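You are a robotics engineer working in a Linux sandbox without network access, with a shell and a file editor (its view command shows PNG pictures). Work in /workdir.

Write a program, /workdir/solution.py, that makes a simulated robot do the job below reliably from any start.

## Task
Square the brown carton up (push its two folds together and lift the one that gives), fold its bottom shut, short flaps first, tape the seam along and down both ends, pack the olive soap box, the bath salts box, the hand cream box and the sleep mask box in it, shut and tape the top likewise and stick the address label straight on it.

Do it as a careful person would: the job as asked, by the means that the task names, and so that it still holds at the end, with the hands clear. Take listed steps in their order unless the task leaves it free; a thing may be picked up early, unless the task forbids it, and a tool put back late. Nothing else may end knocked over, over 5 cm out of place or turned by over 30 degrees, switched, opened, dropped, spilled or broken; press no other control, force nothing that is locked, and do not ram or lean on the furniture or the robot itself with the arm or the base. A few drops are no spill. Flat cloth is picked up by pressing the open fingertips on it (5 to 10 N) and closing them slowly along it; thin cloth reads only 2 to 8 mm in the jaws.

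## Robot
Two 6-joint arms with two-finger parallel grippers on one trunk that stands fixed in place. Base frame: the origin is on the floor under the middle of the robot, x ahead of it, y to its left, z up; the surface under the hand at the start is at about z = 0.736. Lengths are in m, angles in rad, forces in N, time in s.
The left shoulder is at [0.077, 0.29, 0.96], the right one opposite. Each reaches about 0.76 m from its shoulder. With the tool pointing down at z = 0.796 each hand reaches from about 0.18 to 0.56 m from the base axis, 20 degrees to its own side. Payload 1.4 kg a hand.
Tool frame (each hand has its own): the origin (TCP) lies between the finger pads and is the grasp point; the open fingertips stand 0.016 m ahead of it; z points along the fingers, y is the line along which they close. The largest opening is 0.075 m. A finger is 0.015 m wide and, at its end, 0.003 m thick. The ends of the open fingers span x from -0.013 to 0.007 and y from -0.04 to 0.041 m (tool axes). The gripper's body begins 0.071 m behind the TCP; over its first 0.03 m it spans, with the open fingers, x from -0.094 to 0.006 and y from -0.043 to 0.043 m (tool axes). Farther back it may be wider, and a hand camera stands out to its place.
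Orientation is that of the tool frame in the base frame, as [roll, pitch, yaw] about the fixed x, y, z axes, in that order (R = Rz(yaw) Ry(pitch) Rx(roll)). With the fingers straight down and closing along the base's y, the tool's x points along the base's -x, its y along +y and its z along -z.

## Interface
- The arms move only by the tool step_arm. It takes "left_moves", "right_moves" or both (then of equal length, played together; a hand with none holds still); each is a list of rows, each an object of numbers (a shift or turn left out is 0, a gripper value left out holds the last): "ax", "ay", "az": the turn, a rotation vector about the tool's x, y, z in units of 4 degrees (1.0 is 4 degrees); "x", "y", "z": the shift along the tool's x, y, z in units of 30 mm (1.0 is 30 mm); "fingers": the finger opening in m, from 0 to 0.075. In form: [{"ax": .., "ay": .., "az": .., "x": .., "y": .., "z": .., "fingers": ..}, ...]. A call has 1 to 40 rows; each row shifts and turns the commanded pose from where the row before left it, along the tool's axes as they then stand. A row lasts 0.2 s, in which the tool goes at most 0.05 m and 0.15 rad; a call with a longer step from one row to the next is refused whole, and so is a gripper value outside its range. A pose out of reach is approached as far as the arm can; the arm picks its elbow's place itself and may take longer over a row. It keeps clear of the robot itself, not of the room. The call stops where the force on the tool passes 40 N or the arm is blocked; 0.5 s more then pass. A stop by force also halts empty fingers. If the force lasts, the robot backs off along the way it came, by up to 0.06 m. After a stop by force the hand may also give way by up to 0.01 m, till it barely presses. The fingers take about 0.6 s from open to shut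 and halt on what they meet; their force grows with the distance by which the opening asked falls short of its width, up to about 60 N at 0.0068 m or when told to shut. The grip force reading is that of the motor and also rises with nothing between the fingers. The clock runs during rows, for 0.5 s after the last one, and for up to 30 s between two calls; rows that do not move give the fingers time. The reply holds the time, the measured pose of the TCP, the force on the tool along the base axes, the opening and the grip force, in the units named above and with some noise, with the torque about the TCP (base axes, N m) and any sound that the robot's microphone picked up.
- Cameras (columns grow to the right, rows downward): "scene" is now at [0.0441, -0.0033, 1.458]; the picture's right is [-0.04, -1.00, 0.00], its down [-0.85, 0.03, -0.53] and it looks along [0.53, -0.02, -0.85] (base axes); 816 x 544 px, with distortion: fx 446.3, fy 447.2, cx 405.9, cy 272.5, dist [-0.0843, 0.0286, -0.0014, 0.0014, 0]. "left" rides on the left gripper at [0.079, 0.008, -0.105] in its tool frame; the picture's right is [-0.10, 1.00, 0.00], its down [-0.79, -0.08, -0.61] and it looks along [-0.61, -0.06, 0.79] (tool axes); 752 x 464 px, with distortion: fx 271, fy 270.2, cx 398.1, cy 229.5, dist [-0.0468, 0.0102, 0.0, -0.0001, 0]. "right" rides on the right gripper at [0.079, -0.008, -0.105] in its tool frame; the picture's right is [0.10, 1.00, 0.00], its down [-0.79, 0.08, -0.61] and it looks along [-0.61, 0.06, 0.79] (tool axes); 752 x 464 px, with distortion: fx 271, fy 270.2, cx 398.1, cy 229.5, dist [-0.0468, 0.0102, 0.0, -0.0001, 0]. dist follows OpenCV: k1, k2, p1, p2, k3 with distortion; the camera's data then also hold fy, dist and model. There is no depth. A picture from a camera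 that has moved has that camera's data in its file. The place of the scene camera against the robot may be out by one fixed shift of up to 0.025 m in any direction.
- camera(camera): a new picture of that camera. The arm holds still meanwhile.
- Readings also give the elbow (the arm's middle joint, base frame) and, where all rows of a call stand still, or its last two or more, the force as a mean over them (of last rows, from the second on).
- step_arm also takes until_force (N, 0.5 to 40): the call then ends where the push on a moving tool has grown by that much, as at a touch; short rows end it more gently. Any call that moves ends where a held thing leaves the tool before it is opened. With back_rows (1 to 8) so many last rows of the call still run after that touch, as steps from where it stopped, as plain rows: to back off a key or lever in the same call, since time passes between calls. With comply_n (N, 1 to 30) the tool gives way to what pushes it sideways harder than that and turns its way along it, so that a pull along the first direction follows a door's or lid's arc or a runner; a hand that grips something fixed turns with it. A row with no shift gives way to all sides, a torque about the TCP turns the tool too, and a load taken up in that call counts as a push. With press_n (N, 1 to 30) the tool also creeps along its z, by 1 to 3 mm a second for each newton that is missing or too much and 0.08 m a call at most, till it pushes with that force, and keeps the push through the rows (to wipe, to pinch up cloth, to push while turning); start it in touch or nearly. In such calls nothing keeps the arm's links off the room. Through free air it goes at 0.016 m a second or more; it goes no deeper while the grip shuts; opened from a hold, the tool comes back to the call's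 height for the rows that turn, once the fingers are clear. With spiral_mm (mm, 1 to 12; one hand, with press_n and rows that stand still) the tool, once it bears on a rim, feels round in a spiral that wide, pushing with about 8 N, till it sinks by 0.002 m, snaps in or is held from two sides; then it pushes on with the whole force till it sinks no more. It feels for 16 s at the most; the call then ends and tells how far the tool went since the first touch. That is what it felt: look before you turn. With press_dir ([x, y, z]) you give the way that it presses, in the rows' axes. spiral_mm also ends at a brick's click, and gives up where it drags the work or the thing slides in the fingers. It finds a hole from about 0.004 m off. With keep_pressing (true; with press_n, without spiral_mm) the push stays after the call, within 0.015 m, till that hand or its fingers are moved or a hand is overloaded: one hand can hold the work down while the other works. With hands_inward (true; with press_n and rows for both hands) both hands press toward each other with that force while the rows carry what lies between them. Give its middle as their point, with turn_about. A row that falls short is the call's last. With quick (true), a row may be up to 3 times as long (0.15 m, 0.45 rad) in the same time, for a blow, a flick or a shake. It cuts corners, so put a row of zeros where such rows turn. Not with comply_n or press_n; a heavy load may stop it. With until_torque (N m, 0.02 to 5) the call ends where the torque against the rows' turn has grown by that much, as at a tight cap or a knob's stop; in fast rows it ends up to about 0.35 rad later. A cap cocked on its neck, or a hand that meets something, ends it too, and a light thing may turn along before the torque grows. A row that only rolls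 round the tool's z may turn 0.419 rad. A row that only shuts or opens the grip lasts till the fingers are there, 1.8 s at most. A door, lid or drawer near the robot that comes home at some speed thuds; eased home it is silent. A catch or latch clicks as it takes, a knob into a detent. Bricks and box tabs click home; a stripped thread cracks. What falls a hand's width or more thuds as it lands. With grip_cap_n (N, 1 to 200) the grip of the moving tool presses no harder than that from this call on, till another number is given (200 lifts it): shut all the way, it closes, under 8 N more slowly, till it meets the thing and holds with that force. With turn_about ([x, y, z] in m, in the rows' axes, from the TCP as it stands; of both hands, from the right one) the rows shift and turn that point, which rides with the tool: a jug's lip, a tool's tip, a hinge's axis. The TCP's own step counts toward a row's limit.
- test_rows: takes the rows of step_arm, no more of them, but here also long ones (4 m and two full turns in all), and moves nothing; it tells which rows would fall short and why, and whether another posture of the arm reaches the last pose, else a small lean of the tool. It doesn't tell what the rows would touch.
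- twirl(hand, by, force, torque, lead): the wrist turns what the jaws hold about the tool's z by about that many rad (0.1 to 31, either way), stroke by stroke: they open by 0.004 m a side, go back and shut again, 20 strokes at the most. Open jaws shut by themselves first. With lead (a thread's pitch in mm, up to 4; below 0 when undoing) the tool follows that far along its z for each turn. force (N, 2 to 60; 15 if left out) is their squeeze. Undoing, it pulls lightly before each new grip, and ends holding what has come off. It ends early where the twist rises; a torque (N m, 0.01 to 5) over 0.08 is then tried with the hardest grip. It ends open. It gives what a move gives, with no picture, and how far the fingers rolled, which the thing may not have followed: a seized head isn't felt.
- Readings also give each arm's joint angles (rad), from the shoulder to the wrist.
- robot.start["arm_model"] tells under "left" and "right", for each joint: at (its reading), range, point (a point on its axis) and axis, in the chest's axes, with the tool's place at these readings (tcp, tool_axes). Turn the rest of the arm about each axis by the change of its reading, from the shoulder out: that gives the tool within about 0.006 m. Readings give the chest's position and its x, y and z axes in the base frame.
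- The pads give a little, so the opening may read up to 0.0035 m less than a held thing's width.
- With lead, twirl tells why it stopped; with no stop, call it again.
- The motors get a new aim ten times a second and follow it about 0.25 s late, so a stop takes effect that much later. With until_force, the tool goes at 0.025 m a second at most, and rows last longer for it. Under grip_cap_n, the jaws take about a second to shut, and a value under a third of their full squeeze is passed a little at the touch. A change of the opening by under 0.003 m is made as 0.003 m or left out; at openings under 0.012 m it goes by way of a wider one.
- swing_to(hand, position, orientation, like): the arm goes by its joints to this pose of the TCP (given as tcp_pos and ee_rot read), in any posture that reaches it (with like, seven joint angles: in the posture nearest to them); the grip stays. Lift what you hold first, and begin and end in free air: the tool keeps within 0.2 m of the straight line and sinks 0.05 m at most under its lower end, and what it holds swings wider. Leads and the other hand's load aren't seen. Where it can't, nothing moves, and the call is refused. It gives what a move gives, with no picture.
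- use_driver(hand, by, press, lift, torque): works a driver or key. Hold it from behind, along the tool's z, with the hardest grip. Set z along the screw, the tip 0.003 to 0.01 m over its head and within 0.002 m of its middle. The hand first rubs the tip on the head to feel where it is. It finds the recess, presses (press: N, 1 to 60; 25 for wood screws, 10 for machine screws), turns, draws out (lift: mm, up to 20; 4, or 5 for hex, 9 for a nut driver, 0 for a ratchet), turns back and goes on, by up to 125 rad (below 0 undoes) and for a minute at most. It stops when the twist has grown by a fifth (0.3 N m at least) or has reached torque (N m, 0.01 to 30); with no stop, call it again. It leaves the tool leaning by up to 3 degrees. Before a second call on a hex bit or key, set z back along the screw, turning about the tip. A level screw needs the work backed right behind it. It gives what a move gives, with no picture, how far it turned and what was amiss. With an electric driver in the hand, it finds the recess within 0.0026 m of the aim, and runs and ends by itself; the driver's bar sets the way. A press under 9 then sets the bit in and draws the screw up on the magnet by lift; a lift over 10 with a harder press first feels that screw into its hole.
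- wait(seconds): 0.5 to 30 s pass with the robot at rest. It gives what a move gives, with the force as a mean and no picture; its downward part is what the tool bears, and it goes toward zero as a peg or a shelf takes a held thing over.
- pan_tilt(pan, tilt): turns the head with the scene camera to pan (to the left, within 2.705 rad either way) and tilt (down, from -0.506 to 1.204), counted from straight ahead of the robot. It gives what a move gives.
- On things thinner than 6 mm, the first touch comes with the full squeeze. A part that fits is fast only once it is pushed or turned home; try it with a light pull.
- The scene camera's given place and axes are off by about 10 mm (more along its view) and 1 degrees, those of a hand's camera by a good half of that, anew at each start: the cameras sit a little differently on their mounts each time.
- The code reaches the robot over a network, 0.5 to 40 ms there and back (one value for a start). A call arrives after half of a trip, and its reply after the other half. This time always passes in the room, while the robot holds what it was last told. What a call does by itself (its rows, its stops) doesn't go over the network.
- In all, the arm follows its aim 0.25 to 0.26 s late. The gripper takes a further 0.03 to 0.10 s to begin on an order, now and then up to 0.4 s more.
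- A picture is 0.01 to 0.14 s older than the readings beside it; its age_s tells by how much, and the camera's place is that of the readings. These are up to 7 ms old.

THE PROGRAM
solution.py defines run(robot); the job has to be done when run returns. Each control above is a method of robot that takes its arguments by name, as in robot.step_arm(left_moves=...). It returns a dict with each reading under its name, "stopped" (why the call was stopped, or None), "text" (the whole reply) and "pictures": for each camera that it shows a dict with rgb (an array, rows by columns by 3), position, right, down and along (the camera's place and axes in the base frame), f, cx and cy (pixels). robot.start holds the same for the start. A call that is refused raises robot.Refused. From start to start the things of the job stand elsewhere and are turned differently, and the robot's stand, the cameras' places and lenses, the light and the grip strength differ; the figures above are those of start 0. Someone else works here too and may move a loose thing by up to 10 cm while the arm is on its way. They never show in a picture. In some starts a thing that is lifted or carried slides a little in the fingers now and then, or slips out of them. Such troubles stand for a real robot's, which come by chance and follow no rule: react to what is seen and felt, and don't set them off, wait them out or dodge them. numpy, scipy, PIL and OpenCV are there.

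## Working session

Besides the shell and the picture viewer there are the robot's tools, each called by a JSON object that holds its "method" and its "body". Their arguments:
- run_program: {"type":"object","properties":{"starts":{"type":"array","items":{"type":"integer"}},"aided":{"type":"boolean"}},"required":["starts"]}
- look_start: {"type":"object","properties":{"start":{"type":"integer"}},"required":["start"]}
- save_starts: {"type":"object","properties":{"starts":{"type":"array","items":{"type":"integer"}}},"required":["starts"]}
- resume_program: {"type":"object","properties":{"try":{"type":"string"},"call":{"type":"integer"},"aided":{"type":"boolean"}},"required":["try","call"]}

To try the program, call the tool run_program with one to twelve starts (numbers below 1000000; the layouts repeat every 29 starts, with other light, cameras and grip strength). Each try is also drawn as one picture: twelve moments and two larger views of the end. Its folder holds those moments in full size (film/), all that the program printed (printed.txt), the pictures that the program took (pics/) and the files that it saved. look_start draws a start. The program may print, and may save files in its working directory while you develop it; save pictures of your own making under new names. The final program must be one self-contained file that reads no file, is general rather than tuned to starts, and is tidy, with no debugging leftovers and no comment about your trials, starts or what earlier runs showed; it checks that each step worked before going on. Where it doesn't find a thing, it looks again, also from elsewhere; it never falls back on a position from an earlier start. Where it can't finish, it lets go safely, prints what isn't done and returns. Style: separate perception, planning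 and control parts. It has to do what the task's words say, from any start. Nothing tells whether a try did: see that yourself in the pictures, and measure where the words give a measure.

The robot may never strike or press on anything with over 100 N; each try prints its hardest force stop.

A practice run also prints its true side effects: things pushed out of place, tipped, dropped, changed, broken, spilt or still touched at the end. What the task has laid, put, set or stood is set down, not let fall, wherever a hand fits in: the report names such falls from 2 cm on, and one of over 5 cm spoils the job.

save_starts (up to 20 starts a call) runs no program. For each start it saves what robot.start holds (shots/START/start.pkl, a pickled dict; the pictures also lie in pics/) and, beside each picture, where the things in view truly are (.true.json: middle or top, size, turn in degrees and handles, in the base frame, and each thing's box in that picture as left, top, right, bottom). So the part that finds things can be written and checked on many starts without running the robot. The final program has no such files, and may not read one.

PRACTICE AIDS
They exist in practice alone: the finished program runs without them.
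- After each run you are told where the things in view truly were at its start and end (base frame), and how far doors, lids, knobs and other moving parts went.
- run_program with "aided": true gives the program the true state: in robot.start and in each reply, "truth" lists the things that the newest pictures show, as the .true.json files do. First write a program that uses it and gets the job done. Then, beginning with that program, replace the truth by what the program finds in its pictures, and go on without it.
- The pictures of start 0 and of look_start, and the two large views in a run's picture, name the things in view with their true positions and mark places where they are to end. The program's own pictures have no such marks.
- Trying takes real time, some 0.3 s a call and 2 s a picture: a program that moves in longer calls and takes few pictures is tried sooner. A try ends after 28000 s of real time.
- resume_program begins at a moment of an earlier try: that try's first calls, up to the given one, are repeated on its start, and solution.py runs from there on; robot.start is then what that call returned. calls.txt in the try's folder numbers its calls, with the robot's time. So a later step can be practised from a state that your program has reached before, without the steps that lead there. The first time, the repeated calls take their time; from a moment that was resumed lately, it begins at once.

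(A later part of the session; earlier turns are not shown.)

```bash
cd /workdir && cat src/10_control.py src/45_senses.py
```

```text
# ======================================================================================
# Control: moving the arms and taking pictures
# ======================================================================================

class View:
    """A picture with its camera."""

    def __init__(self, name, picture, q, give, widths):
        self.name, self.q, self.give, self.widths, self.rgb = name, q, give, widths, picture["rgb"]
        self.told = (np.array(picture["position"], float),
                     Rotation.from_matrix(np.column_stack([picture[k] for k in ("right", "down", "along")])).as_matrix())
        self.pose, self.hands, self.balls = self.told, {}, {}
        self.focal = vec(picture["f"], picture.get("fy", picture["f"]))
        self.centre = vec(picture["cx"], picture["cy"])
        self.dist = np.array(picture.get("dist", np.zeros(5)), float)

    def _distortion(self, x, y):
        k1, k2, p1, p2, k3 = self.dist
        r = np.minimum(x * x + y * y, 4.0)
        return 1 + r * (k1 + r * (k2 + r * k3)), 2 * p1 * x * y + p2 * (r + 2 * x * x), p1 * (r + 2 * y * y) + 2 * p2 * x * y

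    def project(self, points, pose=None):
        P = local(pose or self.pose, points)
        depth = np.maximum(P[..., 2], 1e-3)
        x, y = P[..., 0] / depth, P[..., 1] / depth
        gain, dx, dy = self._distortion(x, y)
        return np.stack([x * gain + dx, y * gain + dy], -1) * self.focal + self.centre

    def rays(self, pixels):
        xd, yd = np.moveaxis((np.asarray(pixels, float) - self.centre) / self.focal, -1, 0)
        x, y = xd, yd
        for _ in range(10):
            gain, dx, dy = self._distortion(x, y)
            x, y = (xd - dx) / gain, (yd - dy) / gain
        return np.stack([x, y, np.ones_like(x)], -1) @ self.pose[1].T

    def at_height(self, pixels, z):
        rays = self.rays(pixels)
        return self.pose[0] + rays * (z - self.pose[0][2]) / rays[..., 2:]


class Rig:
    """The robot, moved in true poses: makes up for the readings' errors, friction, loads and pushes."""

    ROW_SHIFT, ROW_TURN = 0.044, 0.135

    def __init__(self, robot):
        self.robot, self.reading = robot, robot.start
        self.arm = {hand: TrueArm(hand) for hand in HANDS}
        self.mount = {name: np.zeros(6) for name in HANDS + ("scene",)}
        self.home = {hand: self.read_joints(hand) for hand in HANDS}
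        self.sent = {hand: self.read_pose(hand) for hand in HANDS}
        self.aim = {hand: self.pose(hand) for hand in HANDS}
        self.lead = {hand: np.zeros(6) for hand in HANDS}
        self.trim = {hand: np.zeros(6) for hand in HANDS}
        self.load = {hand: Load() for hand in HANDS}

    def call(self, name, **arguments):
        reply = getattr(self.robot, name)(**arguments)
        if "left_tcp_pos" in reply:
            self.reading = reply
        return reply

    def read_pose(self, hand):
        return (np.array(self.reading[hand + "_tcp_pos"]),
                Rotation.from_euler("xyz", self.reading[hand + "_ee_rot"]).as_matrix())

    def read_joints(self, hand):
        coarse = np.array(self.reading[hand + "_joint angles"])[[0, 1, 3, 4, 5, 6]]
        fine = NOMINAL[hand].joints(self.read_pose(hand))
        return fine if np.abs(fine - coarse).max() < 0.02 else coarse

    def torques(self, hand):
        """What loads the motors, from how far they are off their commands."""
        return STIFFNESS * np.clip(self.read_joints(hand) - NOMINAL[hand].joints(self.sent[hand]), -0.4, 0.4)

    def joints(self, hand):
        return self.arm[hand].from_reading(self.read_joints(hand)) + GIVE * self.torques(hand)

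    def pose(self, hand):
        return self.arm[hand].forward(self.joints(hand))

    def width(self, hand):
        return self.reading[hand + "_grip_width"]

    def where(self, hand):
        """The place of the hand's working point."""
        return place(self.pose(hand), self.load[hand].point)

    def lag(self, hand):
        """Where the working point is, less where it was aimed."""
        return self.where(hand) - place(self.aim[hand], self.load[hand].point)

    def push(self, hand):
        """The force that the working point exerts, from the motors' loads."""
        arm, q, load = self.arm[hand], self.joints(hand), self.load[hand]
        torques = -self.torques(hand) - STIFFNESS * self.lead[hand] - load.weight * arm.jacobian(q, load.centre)[2]
        trust = 1 / vec(0.4, 0.6, 0.5, 0.07, 0.07, 0.07)
        return np.linalg.lstsq(arm.jacobian(q, load.point).T * trust[:, None], torques * trust, rcond=None)[0]

    def look(self, name="scene"):
        picture = self.call("camera", camera=name)["pictures"][name]
        view = View(name, picture, {hand: self.read_joints(hand) for hand in HANDS},
                    {hand: GIVE * self.torques(hand) for hand in HANDS}, {hand: self.width(hand) for hand in HANDS})
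        self.correct(view)
        return view

    def correct(self, view, hands=HANDS):
        """Give a view the true poses of its camera and of the hands."""
        for hand in hands:
            q = self.arm[hand].from_reading(view.q[hand]) + view.give[hand]
            view.hands[hand] = self.arm[hand].forward(q)
            if hands is HANDS:
                view.balls[hand] = self.arm[hand].balls(q, view.widths[hand])
        mount = self.mount[view.name]
        view.pose = compose(view.told, (mount[:3], turn(mount[3:])))
        if view.name != "scene":
            view.pose = compose(view.hands[view.name], compose(invert(NOMINAL[view.name].forward(view.q[view.name])), view.pose))

    def turn_head(self, pan, tilt):
        self.call("pan_tilt", pan=float(pan), tilt=float(tilt))

    def wait(self, seconds):
        self.call("wait", seconds=float(seconds))

    def _commands(self, hand, poses):
        """What to command for these true poses, with the lead that overcomes each joint's friction."""
        arm = self.arm[hand]
        before, lead, commands, leads = arm.joints(self.aim[hand]), self.lead[hand], [], []
        for pose in poses:
            q = arm.joints(pose)
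            friction = vec(0.005, 0.006, 0.009, 0.009, 0.007, 0.006)
            friction[1] += 0.0011 * abs(arm.gravity_torques(q)[1])
            lead = np.clip(lead + 3.0 * (q - before), -friction, friction)
            wanted = arm.to_reading(q) + lead + self.trim[hand] + arm.strain(q, self.load[hand], push_of(pose))
            wanted[2] = max(wanted[2], 0.3)
            commands.append(NOMINAL[hand].forward(np.clip(wanted, JOINT_MIN + 0.003, JOINT_MAX - 0.003)))
            leads.append(lead)
            before = q
        return commands, leads

    def anchor(self, hand):
        """Make the robot's commanded pose known again, where the hand now is."""
        self.aim[hand], self.lead[hand], self.trim[hand] = self.pose(hand), np.zeros(6), np.zeros(6)
        command = self._commands(hand, [self.aim[hand]])[0][0]
        try:
            self.call("swing_to", hand=hand, position=command[0].tolist(), like=self.reading[hand + "_joint angles"],
                      orientation=Rotation.from_matrix(command[1]).as_euler("xyz").tolist())
            self.sent[hand] = command
        except self.robot.Refused:
            self.sent[hand] = self.read_pose(hand)

    def follow(self, paths, fingers=None, hold=0, **options):
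        """Play a pose per row for each hand named."""
        count = max(len(path) for path in paths.values()) + hold
        paths = {hand: list(path) + [path[-1]] * (count - len(path)) for hand, path in paths.items()}
        plans = {hand: self._commands(hand, path) for hand, path in paths.items()}
        steps = []
        for i in range(count):
            ends = {hand: (plan[0][i - 1] if i else self.sent[hand], plan[0][i]) for hand, plan in plans.items()}
            parts = int(max(np.max(np.divide(apart(*pair), (0.049, 0.147))) for pair in ends.values())) + 1
            steps += [(i, {hand: blend(*pair, (k + 1) / parts) for hand, pair in ends.items()}) for k in range(parts)]
        for first in range(0, len(steps), 40):
            moves = {hand + "_moves": [] for hand in paths}
            for i, step in steps[first:first + 40]:
                for hand, command in step.items():
                    shift, R = compose(invert(self.sent[hand]), command)
                    row = dict(zip(("x", "y", "z", "ax", "ay", "az"), np.r_[shift / 0.03, deg(turn_of(R)) / 4].tolist()))
                    if fingers and hand in fingers:
                        row["fingers"] = float(np.clip(fingers[hand], 0.0, OPEN))
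                    moves[hand + "_moves"].append(row)
                    self.sent[hand], self.aim[hand], self.lead[hand] = command, paths[hand][i], plans[hand][1][i]
            reply = self.call("step_arm", **moves, **options)
            if reply["stopped"] or "out of reach" in reply["text"]:
                for hand in paths:
                    self.sent[hand] = self.read_pose(hand)
                    self.anchor(hand)
                raise Unfinished("an arm was stopped: %s" % (reply["stopped"] or "out of reach"))

    def move(self, step=0.03, fingers=None, hold=0, **ways):
        """Move each hand named in straight lines through its poses, the hands in step with each other."""
        ways = {hand: way if isinstance(way, list) else [way] for hand, way in ways.items()}
        legs = max(len(way) for way in ways.values())
        ways = {hand: [self.aim[hand]] + way + [way[-1]] * (legs - len(way)) for hand, way in ways.items()}
        limit = (min(step, self.ROW_SHIFT), min(5 * step, self.ROW_TURN))
        paths = {hand: [] for hand in ways}
        for i in range(legs):
            rows = 1 + int(max(max(*np.divide(apart(way[i], way[i + 1]), limit), norm(push_of(way[i]) - push_of(way[i + 1])) / 3)
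                               for way in ways.values()))
            for hand, way in ways.items():
                paths[hand] += [blend(way[i], way[i + 1], (k + 1) / rows) for k in range(rows)]
        self.follow(paths, fingers, hold)

    def sweep(self, step=0.04, fingers=None, **ways):
        """Move each hand named evenly in its joints through these joint angles: for long ways through free air."""
        limit = (min(step, self.ROW_SHIFT), min(5 * step, self.ROW_TURN))
        paths = {}
        for hand, way in ways.items():
            arm, path = self.arm[hand], [self.aim[hand]]
            for a, b in zip([arm.joints(self.aim[hand])] + way, way):
                dense = [arm.forward(a + (b - a) * t) for t in np.linspace(0, 1, 2 + int(np.abs(b - a).max() / 0.015))]
                for pose, following in zip(dense[1:], dense[2:]):
                    if np.max(np.divide(apart(path[-1], following), limit)) > 1:
                        path.append(pose)
                path += [dense[-1]] * 2
            paths[hand] = path[1:-1]
        self.follow(paths, fingers)

    def grip(self, most=200, **openings):
        """Set the fingers' openings; they squeeze with no more than `most` N."""
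        self.follow({hand: [self.aim[hand]] * (4 if most > 60 else 7) for hand in openings}, openings, grip_cap_n=most)

    def steer(self, hand):
        """In touch: trim the commands toward the aim, across the way that the hand pushes."""
        aim, push = self.aim[hand], push_of(self.aim[hand])
        wanted = shifted(aim, push * (self.lag(hand) @ push) / max(push @ push, 1e-9))
        self.trim[hand] = np.clip(self.trim[hand] + 0.7 * (self.arm[hand].joints(wanted) - self.joints(hand)), -0.25, 0.25)

    def settle(self, *hands, rounds=2, within=0.0015):
        """In free air: trim the commands until the hands are where they are aimed."""
        for _ in range(rounds):
            off = [hand for hand in hands if norm(self.lag(hand)) > within or apart(self.pose(hand), self.aim[hand])[1] > 0.012]
            if not off:
                return
            for hand in off:
                error = self.arm[hand].joints(self.aim[hand]) - self.joints(hand)
                self.trim[hand], self.lead[hand] = np.clip(self.trim[hand] + error, -0.25, 0.25), self.lead[hand] + 3 * error
            self.follow({hand: [self.aim[hand]] for hand in off})


# ======================================================================================
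# Perception: looking at the work
# ======================================================================================

CAMERAS = ("scene",) + HANDS


class Senses:
    """Takes pictures and finds in them how a thing differs from what is expected of it."""

    def __init__(self, rig):
        self.rig, self.table, self.usual = rig, None, {}

    def picture(self, view):
        picture = Picture(view, self.table.bare, self.usual.get(view.name))
        self.usual[view.name] = picture.base
        return picture

    def pictures(self, *cameras):
        return [self.picture(self.rig.look(camera)) for camera in cameras or CAMERAS]

    def calibrate(self, views, flat):
        """Find the robot's errors from views of the flat carton, and give that's true pose."""
        own = [[view for view in views if view.name == hand] for hand in HANDS]
        tips = [(mine[0], pixels) for mine, pixels in zip(own, map(find_fingertips, own)) if pixels is not None]
        for reaches in ((50, 50, 35, 20, 10, 5, 3, 3), (10, 5, 3, 3)):
            sightings = [pair for pair in ((view, sight_flat_carton(view, flat, reaches)) for view in views) if pair[1]]
            if min(sum(view.name == hand for view, _ in sightings) for hand in HANDS) < 4:
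                raise Unfinished("the hands' cameras do not see the flat carton")
            flat, misfit = calibrate(self.rig, flat, sightings, tips)
            for view in views:
                self.rig.correct(view)
        self.rig.aim = {hand: self.rig.pose(hand) for hand in HANDS}
        if misfit > 6:
            raise Unfinished("the views of the flat carton do not agree")
        return flat
```

```bash
cd /workdir && cat src/50_plan.py src/55_rehearse.py
```

```text
# ======================================================================================
# Planning: what is in the way, and ways round it
# ======================================================================================

TRUNK = [((vec(*middle), np.eye(3)), vec(*half)) for middle, half in (
    ((-0.1, 0.0, 0.6), (0.245, 0.53, 0.295)), ((-0.03, 0.0, 1.2), (0.09, 0.07, 0.3)), ((0.0, 0.0, 1.45), (0.13, 0.12, 0.12)))]


def box_gaps(boxes, centres):
    """The distance of each point from each box, below 0 inside; boxes by points."""
    middles, axes, halves = boxes
    beyond = np.abs((centres[None] - middles[:, None]) @ axes) - halves[:, None]
    return norm(np.maximum(beyond, 0), axis=2) + np.minimum(beyond.max(2), 0)


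def stacked(boxes):
    return tuple(np.array(part) for part in zip(*[(pose[0], pose[1], half) for pose, half in boxes]))


def filling(halves, radius):
    """Balls (x, y, z, radius) that fill a box round the origin."""
    axes = [np.linspace(-half, half, 1 + int(np.ceil(half / max(0.8 * radius, 0.01)))) for half in np.maximum(np.subtract(halves, radius), 0)]
    return np.array(list(itertools.product(*axes, [radius])))


def between(a, b):
    """By how much two arms' balls are farther apart than the robot's guard demands."""
    return (cdist(a[0], b[0]) - b[1] - a[1][:, None]).min() - 0.018


class Space:
    """The room that the arms have: between the table, the robot itself and the things, given as boxes."""

    def __init__(self, rig, table, boxes, **widths):
        self.arm, self.load, self.table, self.things, self.boxes = rig.arm, rig.load, table, boxes, stacked(TRUNK + boxes)
        self.columns = stacked(TRUNK + [(pose, half + UP) for pose, half in boxes])
        self.widths = {hand: max(widths.get(hand, 0.0), rig.width(hand)) for hand in HANDS}
        self.resting = {hand: self.balls(hand, rig.joints(hand)) for hand in HANDS}

    def balls(self, hand, q):
        return self.arm[hand].balls(q, self.widths[hand], self.load[hand])

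    def clearance(self, centres, radii, sideways=False):
        """The least distance of some balls to the things and the trunk."""
        return (np.minimum(self.table.clearance(centres), box_gaps(self.columns if sideways else self.boxes, centres).min(0)) - radii).min()

    def elbow_room(self, hand, centres, radii):
        """How far a hand is from its own upper arm and shoulder."""
        shoulder = self.arm[hand].shoulder
        return (cdist(centres[:-14], np.vstack([centres[-5:], shoulder, shoulder - 0.05 * UP])).min(1) - radii[:-14]).min() - 0.058

    def gap(self, hand, q):
        """The least distance of an arm to anything."""
        centres, radii = balls = self.balls(hand, q)
        return min(self.clearance(*balls), self.elbow_room(hand, *balls), (centres[:, 2] - radii).min() - self.table.height,
                   between(balls, self.resting[OTHER[hand]]))

    def route(self, hand, start, goal, margin=0.02):
        """Joint angles to pass on the way from start to goal, found by growing two random trees; None if there is none."""
        gap = partial(self.gap, hand)
        ends = [(q, min(margin, gap(q)) - 0.002) for q in (start, goal)]

        def reach(a, b):
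            """How far it is free from a toward b, as a fraction."""
            count = 1 + int(np.abs((b - a) * (1, 1, 1, 0.6, 0.5, 0.4)).max() / 0.035)
            for k in range(1, count + 1):
                q = a + (b - a) * k / count
                if gap(q) < min(margin, *(least + 0.03 * norm(q - end) for end, least in ends)):
                    return (k - 1) / count
            return 1.0

        if reach(start, goal) == 1:
            return [goal]
        rng, trees = np.random.default_rng(0), [[[start]], [[goal]]]
        low, high = JOINT_MIN + self.arm[hand].offset + 0.03, JOINT_MAX + self.arm[hand].offset - 0.03
        low[2] = 0.45
        for attempt in range(600):
            target = np.clip(rng.normal(start + (goal - start) * rng.random(), 0.25 + attempt / 300), low, high)
            for tree in trees[::1 - 2 * (attempt % 2)]:
                branch = min(tree, key=lambda branch: norm(branch[-1] - target))
                part = reach(branch[-1], target)
                if part == 0:
                    break
                target = branch[-1] + (target - branch[-1]) * part
                tree.append(branch + [target])
            if part == 1:
                stops = trees[0][-1] + trees[1][-1][-2::-1]
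                stops = [a + (b - a) * t for a, b in zip(stops, stops[1:]) for t in (0, 1 / 3, 2 / 3)] + [goal]
                way = [0]
                while way[-1] < len(stops) - 1:
                    way.append(next((k for k in range(len(stops) - 1, way[-1] + 1, -1)
                                     if reach(stops[way[-1]], stops[k]) == 1), way[-1] + 1))
                return [stops[k] for k in way[1:]]
        return None

    def viewpoints(self, hand, target, count, distances=(0.28, 0.48), margin=0.06):
        """Joint angles, as unlike each other as can be, at which a hand's camera sees a point beside its own fingers."""
        rng, good = np.random.default_rng(1), []
        eye, along, down = vec(0.079, 0.008 * SIDE[hand], -0.105), vec(-0.61, -0.06 * SIDE[hand], 0.79), vec(-0.79, 0.0, -0.61)
        for _ in range(6000):
            R = tool(rng.uniform(-130, 130), rng.uniform(-10, 60), rng.uniform(-70, 70))
            sight = R @ unit(along + rng.uniform(-0.5, -0.2) * down + rng.uniform(-0.4, 0.4) * Y)
            pose = holding(target - rng.uniform(*distances) * sight, R, eye)
            if sight[2] < -0.5 and self.arm[hand].slack(pose) > 0.12:
                q = self.arm[hand].joints(pose)
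                if self.gap(hand, q) > margin:
                    good.append(q)
                    if len(good) == 15 * count:
                        break
        chosen = good[:1]
        while len(chosen) < min(count, len(good)):
            chosen.append(good[cdist(good, chosen).min(1).argmax()])
        return chosen


# ======================================================================================
# Planning: rehearsing a manoeuvre to find its free choices
# ======================================================================================
# A manoeuvre is a function of an actor, `do`. It is played many times on a Rehearsal, which only notes how much room
# the arms have, and then once on a Performance, which moves the robot.

WATCH = {"left": (vec(0.25, 0.24, 1.03), tool(-55, 10)), "right": (vec(0.24, -0.47, 1.03), tool(-20, 10, -65))}
ROOMY, TIGHT = 0.012, 0.004     # the room that is aimed at, and that which will do


class Actor:
    """What a manoeuvre tells about its circumstances, and the choices that were made for it."""

    def __init__(self, chosen):
        self.chosen, self.asked, self.work = chosen, Counter(), []

    def key(self, bounds):
        self.asked[bounds] += 1
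        return bounds + (self.asked[bounds],)

    def choose(self, low, usual, high):
        """A number that the planner may pick."""
        return self.chosen.get(self.key((low, usual, high)), usual)

    def among(self, boxes):
        """Name the boxes of the work: the fingertips and loads may touch them, and the hands come close."""
        self.work = list(boxes)

    def ahead(self, manoeuvre, *arguments):
        """Name a manoeuvre that is to follow, and must be left room."""

    def mind(self, *eases):
        """Name further distances that must be kept above 0."""

    def fit_in(self, pose, balls, feet=()):
        """Name a pose of the work in which its balls must be clear of the things and its feet on the table."""


class Rehearsal(Actor):
    """Plays a manoeuvre in the mind. `seen` holds what its first looks showed; what came before them is done with."""

    def __init__(self, space, chosen, seen, memory):
        super().__init__(chosen)
        self.space, self.seen, self.memory = space, list(seen), memory
        self.free, self.eases, self.own_count = [], [], None
        self.poses, self.widths, self.loads = dict(WATCH), dict.fromkeys(HANDS, OPEN), dict.fromkeys(HANDS, Load())
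        self.among([])

    def key(self, bounds):
        key = super().key(bounds)
        self.free += [key] * (not self.seen)
        return key

    def among(self, boxes):
        self.work = stacked(list(boxes) or TRUNK)
        self.work_key = hash(b"".join(part.tobytes() for part in self.work))

    def see(self, sense, expected, *details):
        return self.seen.pop(0) if self.seen else expected

    def ahead(self, manoeuvre, *arguments):
        self.own_count, self.poses = self.own_count or len(self.eases), dict(WATCH)
        manoeuvre(self, *arguments)

    def room(self, hand, pose):
        """The room of an arm at a pose in several respects, and its balls there and at the commanded pose."""
        width, load, push = self.widths[hand], self.loads[hand], push_of(pose)
        key = hand, width, self.work_key, hash(b"".join(part.tobytes() for part in (*pose, load.balls)))
        if key not in self.memory:
            arm, held = self.space.arm[hand], len(load.balls)
            q, short = arm.inverse(pose)
            centres, radii = balls = commanded = arm.balls(q, width, load)
            if push.any():
                q = q + arm.strain(q, load, push)
                commanded = arm.balls(q, width)
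            allowed = np.full(len(radii), ROOMY - TIGHT)
            allowed[:held + 2 * len(FINGER_BALLS)] = [ROOMY] * held + 2 * [1.0 if z > -0.02 else ROOMY for z in FINGER_BALLS[:, 2]]
            gaps = (self.space.clearance(*balls), self.space.elbow_room(hand, *balls),
                    (centres[:, 2] - radii + allowed).min() - self.space.table.height, (box_gaps(self.work, centres) - radii + allowed).min())
            self.memory[key] = np.append(0.1 * arm.margins(q, short), gaps), balls, commanded
        return self.memory[key]

    def reach(self, poses, parts=1):
        """Note the least room on the way to some poses, tried at so many points."""
        eases = []
        for part in range(0 if self.seen else parts, 0, -1):
            now = {hand: pose if part == parts else blend(self.poses[hand], pose, part / parts) for hand, pose in poses.items()}
            rooms = {hand: self.room(hand, pose) for hand, pose in {**self.poses, **now}.items()}
            apartness = min(between(rooms["left"][k], rooms["right"][k]) for k in (1, 2))
            eases.append(np.concatenate([rooms[hand][0] for hand in poses] + [[apartness]]))
        self.eases += [np.min(eases, 0)] if eases else []
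        self.poses.update(poses)

    def mind(self, *eases):
        self.eases += [] if self.seen else [vec(*eases)]

    def fit_in(self, pose, balls, feet=()):
        pose = above(pose, self.space.table.height + 0.02 - pose[0][2]) if len(feet) else pose
        self.mind(self.space.clearance(place(pose, balls[:, :3]), balls[:, 3], sideways=len(feet) > 0),
                  *self.space.table.inset(place(pose, np.reshape(feet, (-1, 3)))))

    def travel(self, fingers=None, **poses):
        for hand, pose in poses.items():
            self.widths[hand] = self.widths[hand] if fingers is None else fingers
            self.reach({hand: pose})

    def rest(self, *hands):
        self.poses.update({hand: WATCH[hand] for hand in hands})

    def move(self, step, fingers=None, hold=0, steer=(), settle=(), **ways):
        self.widths.update(fingers or {})
        ways = {hand: way if isinstance(way, list) else [way] for hand, way in ways.items()}
        for leg in range(max(map(len, ways.values()))):
            poses = {hand: way[min(leg, len(way) - 1)] for hand, way in ways.items()}
            self.reach(poses, 1 + int(max(norm(pose[0] - self.poses[hand][0]) for hand, pose in poses.items()) / 0.055))

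    def grip(self, **openings):
        self.move(0.0, openings, **{hand: self.poses[hand] for hand in openings})

    def take(self, hand, thickness, load=Load(), most=200):
        self.widths[hand], self.loads[hand] = thickness, load

    def release(self, hand, by):
        self.loads[hand] = Load()
        self.grip(**{hand: min(self.widths[hand] + by, OPEN)})


class Plan:
    """A manoeuvre with the choices that give it the most room."""

    def __init__(self, space, manoeuvre):
        self.space, self.manoeuvre, self.chosen, self.seen, self.memory = space, manoeuvre, {}, [], {}

    def rehearse(self, chosen=()):
        rehearsal = Rehearsal(self.space, {**self.chosen, **dict(chosen)}, self.seen, self.memory)
        self.manoeuvre(rehearsal)
        return rehearsal

    def ease(self, with_following=True):
        """The least room in what is left to do; below 0 it fails."""
        rehearsal = self.rehearse()
        return min((eases.min() for eases in rehearsal.eases[:None if with_following else rehearsal.own_count]), default=ROOMY)

    def improve(self, attempt=0, rounds=25):
        """Improve the choices that are still open: from those so far or, after the first attempt, from random ones."""
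        keys = self.rehearse().free
        if not keys:
            return
        low, usual, high = np.array(keys)[:, :3].T

        def shortfalls(z):
            x = low + (z - 1) * (high - low)
            eases = np.concatenate(self.rehearse(zip(keys, x)).eases)
            return np.append((np.maximum(ROOMY - eases, 0) + 4 * np.maximum(TIGHT - eases, 0)) / ROOMY, (x - usual) / (high - low))

        now = 1 + np.clip((vec(*(self.chosen.get(key, key[1]) for key in keys)) - low) / (high - low), 0.01, 0.99)
        start = np.clip(now + np.random.default_rng(attempt).normal(0, 0.25 * min(attempt, 1), len(keys)), 1.01, 1.99)
        fit = least_squares(shortfalls, start, bounds=(1, 2), diff_step=0.003, ftol=0.01, xtol=0.001, max_nfev=rounds)
        if 2 * fit.cost < np.sum(shortfalls(now) ** 2):
            self.chosen.update(zip(keys, low + (fit.x - 1) * (high - low)))
        self.memory.clear()


def best_plan(space, manoeuvres, attempts=3):
    """The plan for the first of some manoeuvres that has room enough, else for that with the most."""
    plans = [Plan(space, manoeuvre) for manoeuvre in manoeuvres]
    for attempt, plan in itertools.product(range(attempts), plans):
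        if plan.ease() < ROOMY:
            plan.improve(attempt)
        if plan.ease() > TIGHT / 2:
            return plan
    return max(plans, key=Plan.ease)
```

```bash
cd /workdir && sed -n 1,290p src/60_moves.py
```

```text
# ======================================================================================
# Planning: the manoeuvres
# ======================================================================================
# In this part the angles of hands, flaps and the gun are in degrees, and forces in N.

FLAT_BALLS = filling(FLAT_HALF + 0.002, 0.025)
CARTON_BALLS, HANGING_BALLS = filling((0.122, 0.092, 0.0), 0.03), filling((0.15, 0.085, LONG_HINGE + FLAP), 0.03)
FEET = CORNERS[::2] * (0.1, 0.07, 0.0)


def slanting(frame, along, across=0.0, roll=0.0):
    """The tool rotation that points down, leaning toward a frame's x and y; unrolled, it closes along that y."""
    return frame[1] @ rot_x(rad(across)) @ tool(0, along, roll)


def touching(frame, point, R, force=(0.0, 0.0, 0.0), at=TIP):
    """The tool pose that brings the fingertips to a point of a frame, and pushes with a force in its axes."""
    return pushing(holding(place(frame, point), R, at), frame[1] @ force)


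def spot(do, height, *yaws):
    """A level pose between the arms, for the carton."""
    return vec(do.choose(0.3, 0.42, 0.62), do.choose(-0.32, -0.16, 0.0), height), rot_z(rad(do.choose(*yaws)))


def load_of(grip, balls, weight, centre=(0.0, 0.0, 0.0), point=None):
    """The load of a hand whose pose is `grip` in the frame of the thing that it holds."""
    return Load(np.column_stack([local(grip, balls[:, :3]), balls[:, 3]]), weight, local(grip, centre), TIP if point is None else local(grip, point))


def slide(do, box, way, sense=None):
    """Slide the carton through some poses under two fingertips on its top. Its box is given as pose and top corner."""
    pose, (length, width, height) = box
    points = {hand: vec(-SIDE[hand] * do.choose(0.2, 0.65, 0.85) * length, do.choose(-0.7, 0.0, 0.7) * width, height) for hand in HANDS}
    R = {hand: tool(do.choose(-110, -15 - 45 * SIDE[hand], 80), do.choose(0, 20, 50), do.choose(-90, 0, 90)) for hand in HANDS}

    def tips(pose, lift, force):
        return {hand: touching(pose, points[hand] + lift * UP, R[hand], -force * UP) for hand in HANDS}

    do.among([box])
    do.travel(0.0, **tips(pose, 0.025, 0))
    pose = do.see(sense, pose) if sense else pose
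    for where in [(pose, 0, 0), (pose, 0, 5)] + [(pose, 0, 5) for pose in way] + [(way[-1], 0, 0), (way[-1], 0.03, 0)]:
        do.among([(where[0], box[1])])
        do.move(0.012, **tips(*where))


# ---- Squaring the carton up

def shift_flat(do, flat):
    """Slide the flat carton to where it can be opened."""
    goal = spot(do, flat[0][2], -120, -90, -60)
    bulge = vec(do.choose(-0.1, 0.0, 0.1), do.choose(-0.1, 0.0, 0.1), 0.0)
    way = [shifted(blend(flat, goal, t)[:2], 4 * t * (1 - t) * bulge) for t in np.linspace(0, 1, 6)[1:]]
    for pose in way:
        do.fit_in(pose, FLAT_BALLS, FEET * 0.6)
    slide(do, (flat, FLAT_HALF * (1, 1, 1.6)), way, "flat")
    do.ahead(open_up, goal)
    return goal


def open_up(do, flat):
    """Push the flat carton's folds together and lift the right one until the walls stand; gives it as it then lies."""
    across = {hand: do.choose(-10, 0, 40) for hand in HANDS}
    lean = {"left": do.choose(18, 22, 35), "right": -do.choose(12, 16, 30)}

    def left(x, z, force, least_lean=0):
        return touching(flat, (x, 0.0, z), slanting(flat, max(lean["left"], least_lean), across["left"], -90), force)

    def right(x, z, force):
        return touching(flat, (x, 0.0, z), slanting(flat, lean["right"], across["right"], -90), force)

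    do.among([(above(flat, FLAT_HALF[2]), FLAT_HALF)])
    do.fit_in(flat, np.zeros((1, 4)), [(-0.2, -0.02, 0.0), (0.2, -0.02, 0.0)])
    do.travel(0.0, left=left(-0.203, 0.03, (0, 0, 0)), right=right(0.203, 0.03, (0, 0, 0)))
    flat = do.see("flat", flat)
    do.move(0.015, settle=HANDS, left=left(-0.203, 0.022, (0, 0, 0)), right=right(0.203, 0.022, (0, 0, 0)))
    do.move(0.006, left=left(-0.203, 0.001, (0, 0, -1)), right=right(0.203, 0.001, (0, 0, -1)))
    do.move(0.004, left=left(-0.194, 0.001, (8, 0, -4)), right=right(0.194, 0.001, (-8, 0, 0)))
    for angle, radius, force in ((7, 0.164, 10), (7, 0.164, 32), (15, 0.163, 28), (25, 0.162, 10), (40, 0.161, 4),
                                 (60, 0.159, 3), (75, 0.145, 1), (88, 0.14, 1)):
        x, _, z = vec((LONG - SHORT) / 2, 0.0, BOARD) + rot_y(-rad(angle)) @ (radius, 0.0, -0.003 - 0.005 * angle / 88)
        push = -force * unit((x + FLAT_HALF[0], 0.0, z))
        do.among(lying(flat, rad(angle)).panels() if angle > 70 else [])
        do.move(0.008, left=left(-0.194, 0.001, (-push[0], 0, -2 - force / 10), 32 * (angle > 70)), right=right(x, z, push))
    do.among([])
    do.move(0.012, right=right(x + 0.125, z, (0, 0, 0)))
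    do.move(0.02, left=[left(-0.2, 0.005, (0, 0, 0), 32), left(-0.21, 0.1, (0, 0, 0), 32)], right=right(x + 0.125, z + 0.04, (0, 0, 0)))
    do.rest("right")
    carton = do.see("lying", lying(flat, rad(33)))
    do.ahead(lift_and_shear, carton, {hand: flap_grip(do, hand) for hand in HANDS})
    return carton


def flap_grip(do, hand):
    """A hand's pose in the frame of the short flap that it holds by the free edge."""
    along = do.choose(-0.045, -0.03, 0.03) if hand == "left" else do.choose(-0.035, 0.0, 0.03)
    return vec(along, 0.0, FLAP - 0.022), tool(0, do.choose(-30, 0, 30), 180 * (hand == "left"))


def lift_and_shear(do, carton, grips):
    """Lift the lying carton by its short flaps, and shear it past square so that it will stay nearly square."""
    flap = carton.flap(LEFT)
    first = compose(flap, (grips["left"][0], rot_x(rad(do.choose(38, 47, 52))) @ grips["left"][1]))
    do.among(carton.panels())
    do.travel(0.05, left=shifted(first, 0.025 * flap[1][:, 2] + 0.005 * UP))
    do.among(carton.panels(but=[LEFT]))
    do.move(0.015, settle=["left"], left=first)
    do.grip(left=0.028)
    do.among([])
    do.move(0.01, {"left": 0.0}, left=shifted(first, 0.04 * UP - 0.005 * flap[1][:, 2]))
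    do.take("left", BOARD)

    middle = vec(do.choose(0.4, 0.46, 0.52), do.choose(-0.12, 0.0, 0.08), carton.wall(NEAR)[0][2] + do.choose(0.24, 0.27, 0.34))
    aloft = middle, rot_z(rad(do.choose(-20, 0, 20))) @ rot_y(-rad(do.choose(40, 55, 65))) @ rot_z(-SQUARE)
    held = Carton(aloft, rad(do.choose(38, 50, 65))).flap(LEFT)
    hanging = Carton(aloft, rad(62)).folded([LEFT], -17)
    lifted = compose(above(first, 0.22), invert(grips["left"]))
    for t in (0.6, 1.0):
        hanging = hanging.moved(hanging.flap(LEFT), blend(lifted, held, t))
        do.fit_in(hanging.pose, HANGING_BALLS)
    do.move(0.02, settle=["left"], left=[above(first, 0.22), compose(held, grips["left"])])
    hanging = do.see("hanging", hanging)

    second = compose(hanging.flap(RIGHT), grips["right"])
    do.among(hanging.panels())
    do.travel(0.06, right=backed(second, 0.055))
    do.move(0.015, settle=["right"], right=second)
    do.take("right", BOARD)
    do.among([])
    for angle in (70, 100, 134, 88):
        do.move(0.015, **{hand: compose(Carton(aloft, rad(angle)).flap(END_WALL[hand]), grips[hand]) for hand in HANDS})


def on_flap(carton, hand, angle, along, R, force, opening=0.0, radius=0.055):
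    """The pose in which a hand pushes its short flap shut with its outer fingertip."""
    outer = -np.sign(R[:, 1] @ carton.wall(END_WALL[hand])[1][:, 1]) * opening / 2
    return touching(carton.flap(END_WALL[hand], UPPER, rad(angle)), (along, -BOARD / 2, radius), R, force * Y, TIP + outer * Y)


def stand_and_lock(do, height, grips):
    """Stand the carton on its lower flaps, and tuck the upper short flaps between the long ones, which keeps it square."""
    carton = Carton(spot(do, height + LONG_HINGE + FLAP, -110, -88, -65)).folded(ENDS, (do.choose(-55, -35, -10), do.choose(-40, -15, 0)))
    do.fit_in(carton.pose, CARTON_BALLS, FEET)
    for step, lift, settle in ((0.02, 0.06, ()), (0.02, 0.02, HANDS), (0.008, -0.003, ())):
        do.move(step, settle=settle, **{hand: above(compose(carton.flap(END_WALL[hand]), grips[hand]), lift) for hand in HANDS})
    carton = Carton(do.see("standing", carton).pose, SQUARE, carton.flaps)
    do.among(carton.panels(but=ENDS))
    do.move(0.012, right=[compose(carton.flap(RIGHT, UPPER, rad(angle)), grips["right"]) for angle in (0, 12, 25)])
    along = {hand: place(grips[hand], TIP)[0] for hand in HANDS}
    across = {hand: do.choose(0, 25, 40) for hand in HANDS}
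    for angle, opening, lean, radius, force in ((35, 0.02, 20, 0.042, 1), (50, 0.045, 10, 0.045, 2), (70, 0.05, -5, 0.05, 3), (85, 0.05, -25, 0.05, 3)):
        right = slanting(carton.pose, lean, across["right"] * (angle - 25) / 60, -90)
        do.move(0.008, {"right": opening}, right=on_flap(carton, "right", angle, along["right"], right, force, opening, radius))
    left = slanting(carton.pose, do.choose(20, 30, 50), across["left"], -90)
    do.move(0.008, {"left": 0.035}, left=[on_flap(carton, "left", angle, along["left"], left, 2, 0.035) for angle in np.linspace(-15, 80, 6)])
    for angle, force in ((100, 4), (75, 0), (50, 0), (25, 0)):
        do.move(0.012, dict.fromkeys(HANDS, 0.0), left=on_flap(carton, "left", angle, along["left"], left, force),
                right=on_flap(carton, "right", angle, along["right"], right, force))
    return carton.folded(ENDS, 50)


def stand_up(do, carton):
    grips = {hand: flap_grip(do, hand) for hand in HANDS}
    lift_and_shear(do, carton, grips)
    carton = stand_and_lock(do, carton.wall(NEAR)[0][2] - BOARD / 2, grips)
    do.ahead(fold_flaps, carton)
    return carton


# ---- Folding

def fold_short_flaps(do, carton, deepest):
    """Bend the short flaps in beyond level, so that they stay nearly level."""
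    R = {hand: slanting(carton.pose, SIDE[hand] * do.choose(28, 35, 55), do.choose(-15, 0, 30), 90 - 90 * SIDE[hand]) for hand in HANDS}
    first = deg(carton.flaps[UPPER, list(ENDS)].min()) - 22

    def tips(angles, force):
        return {hand: [on_flap(carton, hand, angle, 0.02, R[hand], force) for angle in angles] for hand in HANDS}

    do.among(carton.panels())
    do.travel(0.0, **{hand: way[0] for hand, way in tips([first], 0).items()})
    do.among(carton.panels(but=ENDS))
    do.move(0.012, hold=6, **tips(np.linspace(first + 20, deepest, 7), 4))
    do.move(0.02, **tips(np.linspace(deepest - 15, 40, 4), 0))
    return carton.folded(ENDS, 80)


def long_flap_grip(carton, hand, tilt, angle, force=0.0):
    """The pose in which a hand holds its long flap by the corner at its own end of the carton."""
    grip = vec(-0.1, 0.0, 0.07), tool(0, 90 - tilt, 90 - 90 * SIDE[hand])
    return pushing(compose(carton.flap(SIDE_WALL[hand], UPPER, rad(angle)), grip), -force * UP)


def fold_flaps(do, carton, deepest=135):
    """Fold the upper flaps, the short ones first. The left hand ends holding the near flap, which stands half open."""
    carton = fold_short_flaps(do, carton, deepest)
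    tilt = {"left": do.choose(10, 25, 45), "right": do.choose(25, 45, 65)}

    def grip(hand, angle, force=0.0):
        return long_flap_grip(carton, hand, tilt[hand], angle, force)

    def seize(hand, twist):
        angle = deg(carton.flaps[UPPER, SIDE_WALL[hand]])
        R = grip(hand, angle + twist)[1]
        do.travel(0.04, **{hand: (backed(grip(hand, angle), 0.05)[0], R)})
        do.among(carton.panels(but=ENDS + (SIDE_WALL[hand],)))
        do.move(0.015, **{hand: (grip(hand, angle)[0], R)})
        do.take(hand, BOARD)
        do.move(0.02, **{hand: [grip(hand, angle, 2) for angle in np.linspace(angle + 10, 45, 3)]})

    carton = do.see("standing", carton)
    do.among(carton.panels())
    R = slanting(carton.pose, -do.choose(22, 30, 38), do.choose(-10, 0, 25))
    do.travel(right=touching(carton.pose, (-0.05, 0.03, SHORT_HINGE + 0.05), R))
    do.among(carton.panels(but=ENDS))
    do.move(0.012, right=touching(carton.pose, (-0.05, 0.03, SHORT_HINGE - 0.02), R, -3 * UP))
    seize("left", do.choose(-15, 0, 20))
    do.move(0.02, right=touching(carton.pose, (-0.02, 0.035, SHORT_HINGE + 0.1), R))
    carton = do.see("standing", carton.folded([NEAR], 45))
    do.among(carton.panels())
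    seize("right", do.choose(0, 15, 25))
    do.among([])
    do.move(0.02, hold=8, **{hand: [grip(hand, angle, 3) for angle in (62, 80)] for hand in HANDS})
    do.move(0.02, **{hand: [grip(hand, angle) for angle in (62, 42)] for hand in HANDS})
    do.release("right", 0.03)
    do.move(0.02, right=backed(grip("right", 42), 0.06))
    return carton.folded(SIDES, 42), tilt["left"]


def fold(do, carton, gun, deepest):
    """Fold the upper flaps, and draw the carton to where it can be taped."""
    carton, tilt = fold_flaps(do, carton, deepest)
    do.among(carton.panels())
    do.rest("right")
    do.among([])
    goal = spot(do, carton.pose[0][2], -80, -55, -30)
    way = [carton.at(blend(carton.pose, goal, t)[:2]) for t in np.linspace(0, 1, 4)]
    for carton in way[1:]:
        do.fit_in(carton.pose, CARTON_BALLS, FEET)
    grips = [long_flap_grip(carton, "left", tilt, 42) for carton in way]
    do.move(0.015, left=[above(grip, 0.004) for grip in grips] + grips[-1:])
    do.release("left", 0.03)
    do.move(0.02, left=backed(grips[-1], 0.05))
    do.ahead(tape, carton, gun)
    return carton


# ---- Taping

def take_gun(do, gun, grip, around=()):
    do.among(within_frame(gun, GUN_BOXES) + list(around))
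    do.travel(0.06, right=above(compose(gun, grip), 0.07))
    gun = do.see("gun", gun)
    do.among(within_frame(gun, GUN_BOXES) + list(around))
    do.move(0.015, settle=["right"], right=[above(compose(gun, grip), 0.06), compose(gun, grip)])
    do.take("right", 2 * HANDLE[1][1], load_of(grip, GUN_BALLS, GUN_WEIGHT, GUN_CENTRE, ROLLER))
    do.among(around)
    return gun


def lay_gun(do, gun, grip, around=()):
    do.move(0.012, right=compose(gun, grip))
    do.release("right", 0.035)
    do.among(within_frame(gun, GUN_BOXES) + list(around))
    do.move(0.025, right=above(compose(gun, grip), 0.07))


def move_gun(do, gun, goal):
    """Lay the gun in another pose near by."""
    grip = vec(-0.075, HANDLE[0][0][1], -0.003), tool(0, do.choose(-5, 5, 40))
    gun, lift = take_gun(do, gun, grip), do.choose(0.01, 0.015, 0.1)
    do.move(0.012, right=[above(compose(blend(gun, goal, t), grip), lift) for t in (0.0, 0.5, 1.0)])
    lay_gun(do, goal, grip)
    return goal


def taping_grip(do):
    """The right hand's pose on the gun for taping; the wrist reaches it only if the gun lies well turned to the left."""
    return vec(-0.06, HANDLE[0][0][1], -0.003), tool(180, do.choose(-20, 0, 25))


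def clear_gun(do, gun, flat):
    """Lay the gun farther from the flat carton's right fold."""
    goal = gun[0] + (do.choose(-0.1, 0.0, 0.1), do.choose(-0.15, -0.06, 0.0), 0.0), rot_z(rad(do.choose(-30, 0, 30))) @ gun[1]
    beside_fold = compose(flat, (vec(FLAT_HALF[0], 0.04, 0.0), np.eye(3))), vec(0.06, 0.06, 1.0)
    do.fit_in(goal, GUN_BALLS, GUN_FEET)
    do.mind((box_gaps(stacked([beside_fold]), place(goal, GUN_BALLS[:, :3])) - GUN_BALLS[:, 3]).min())
```

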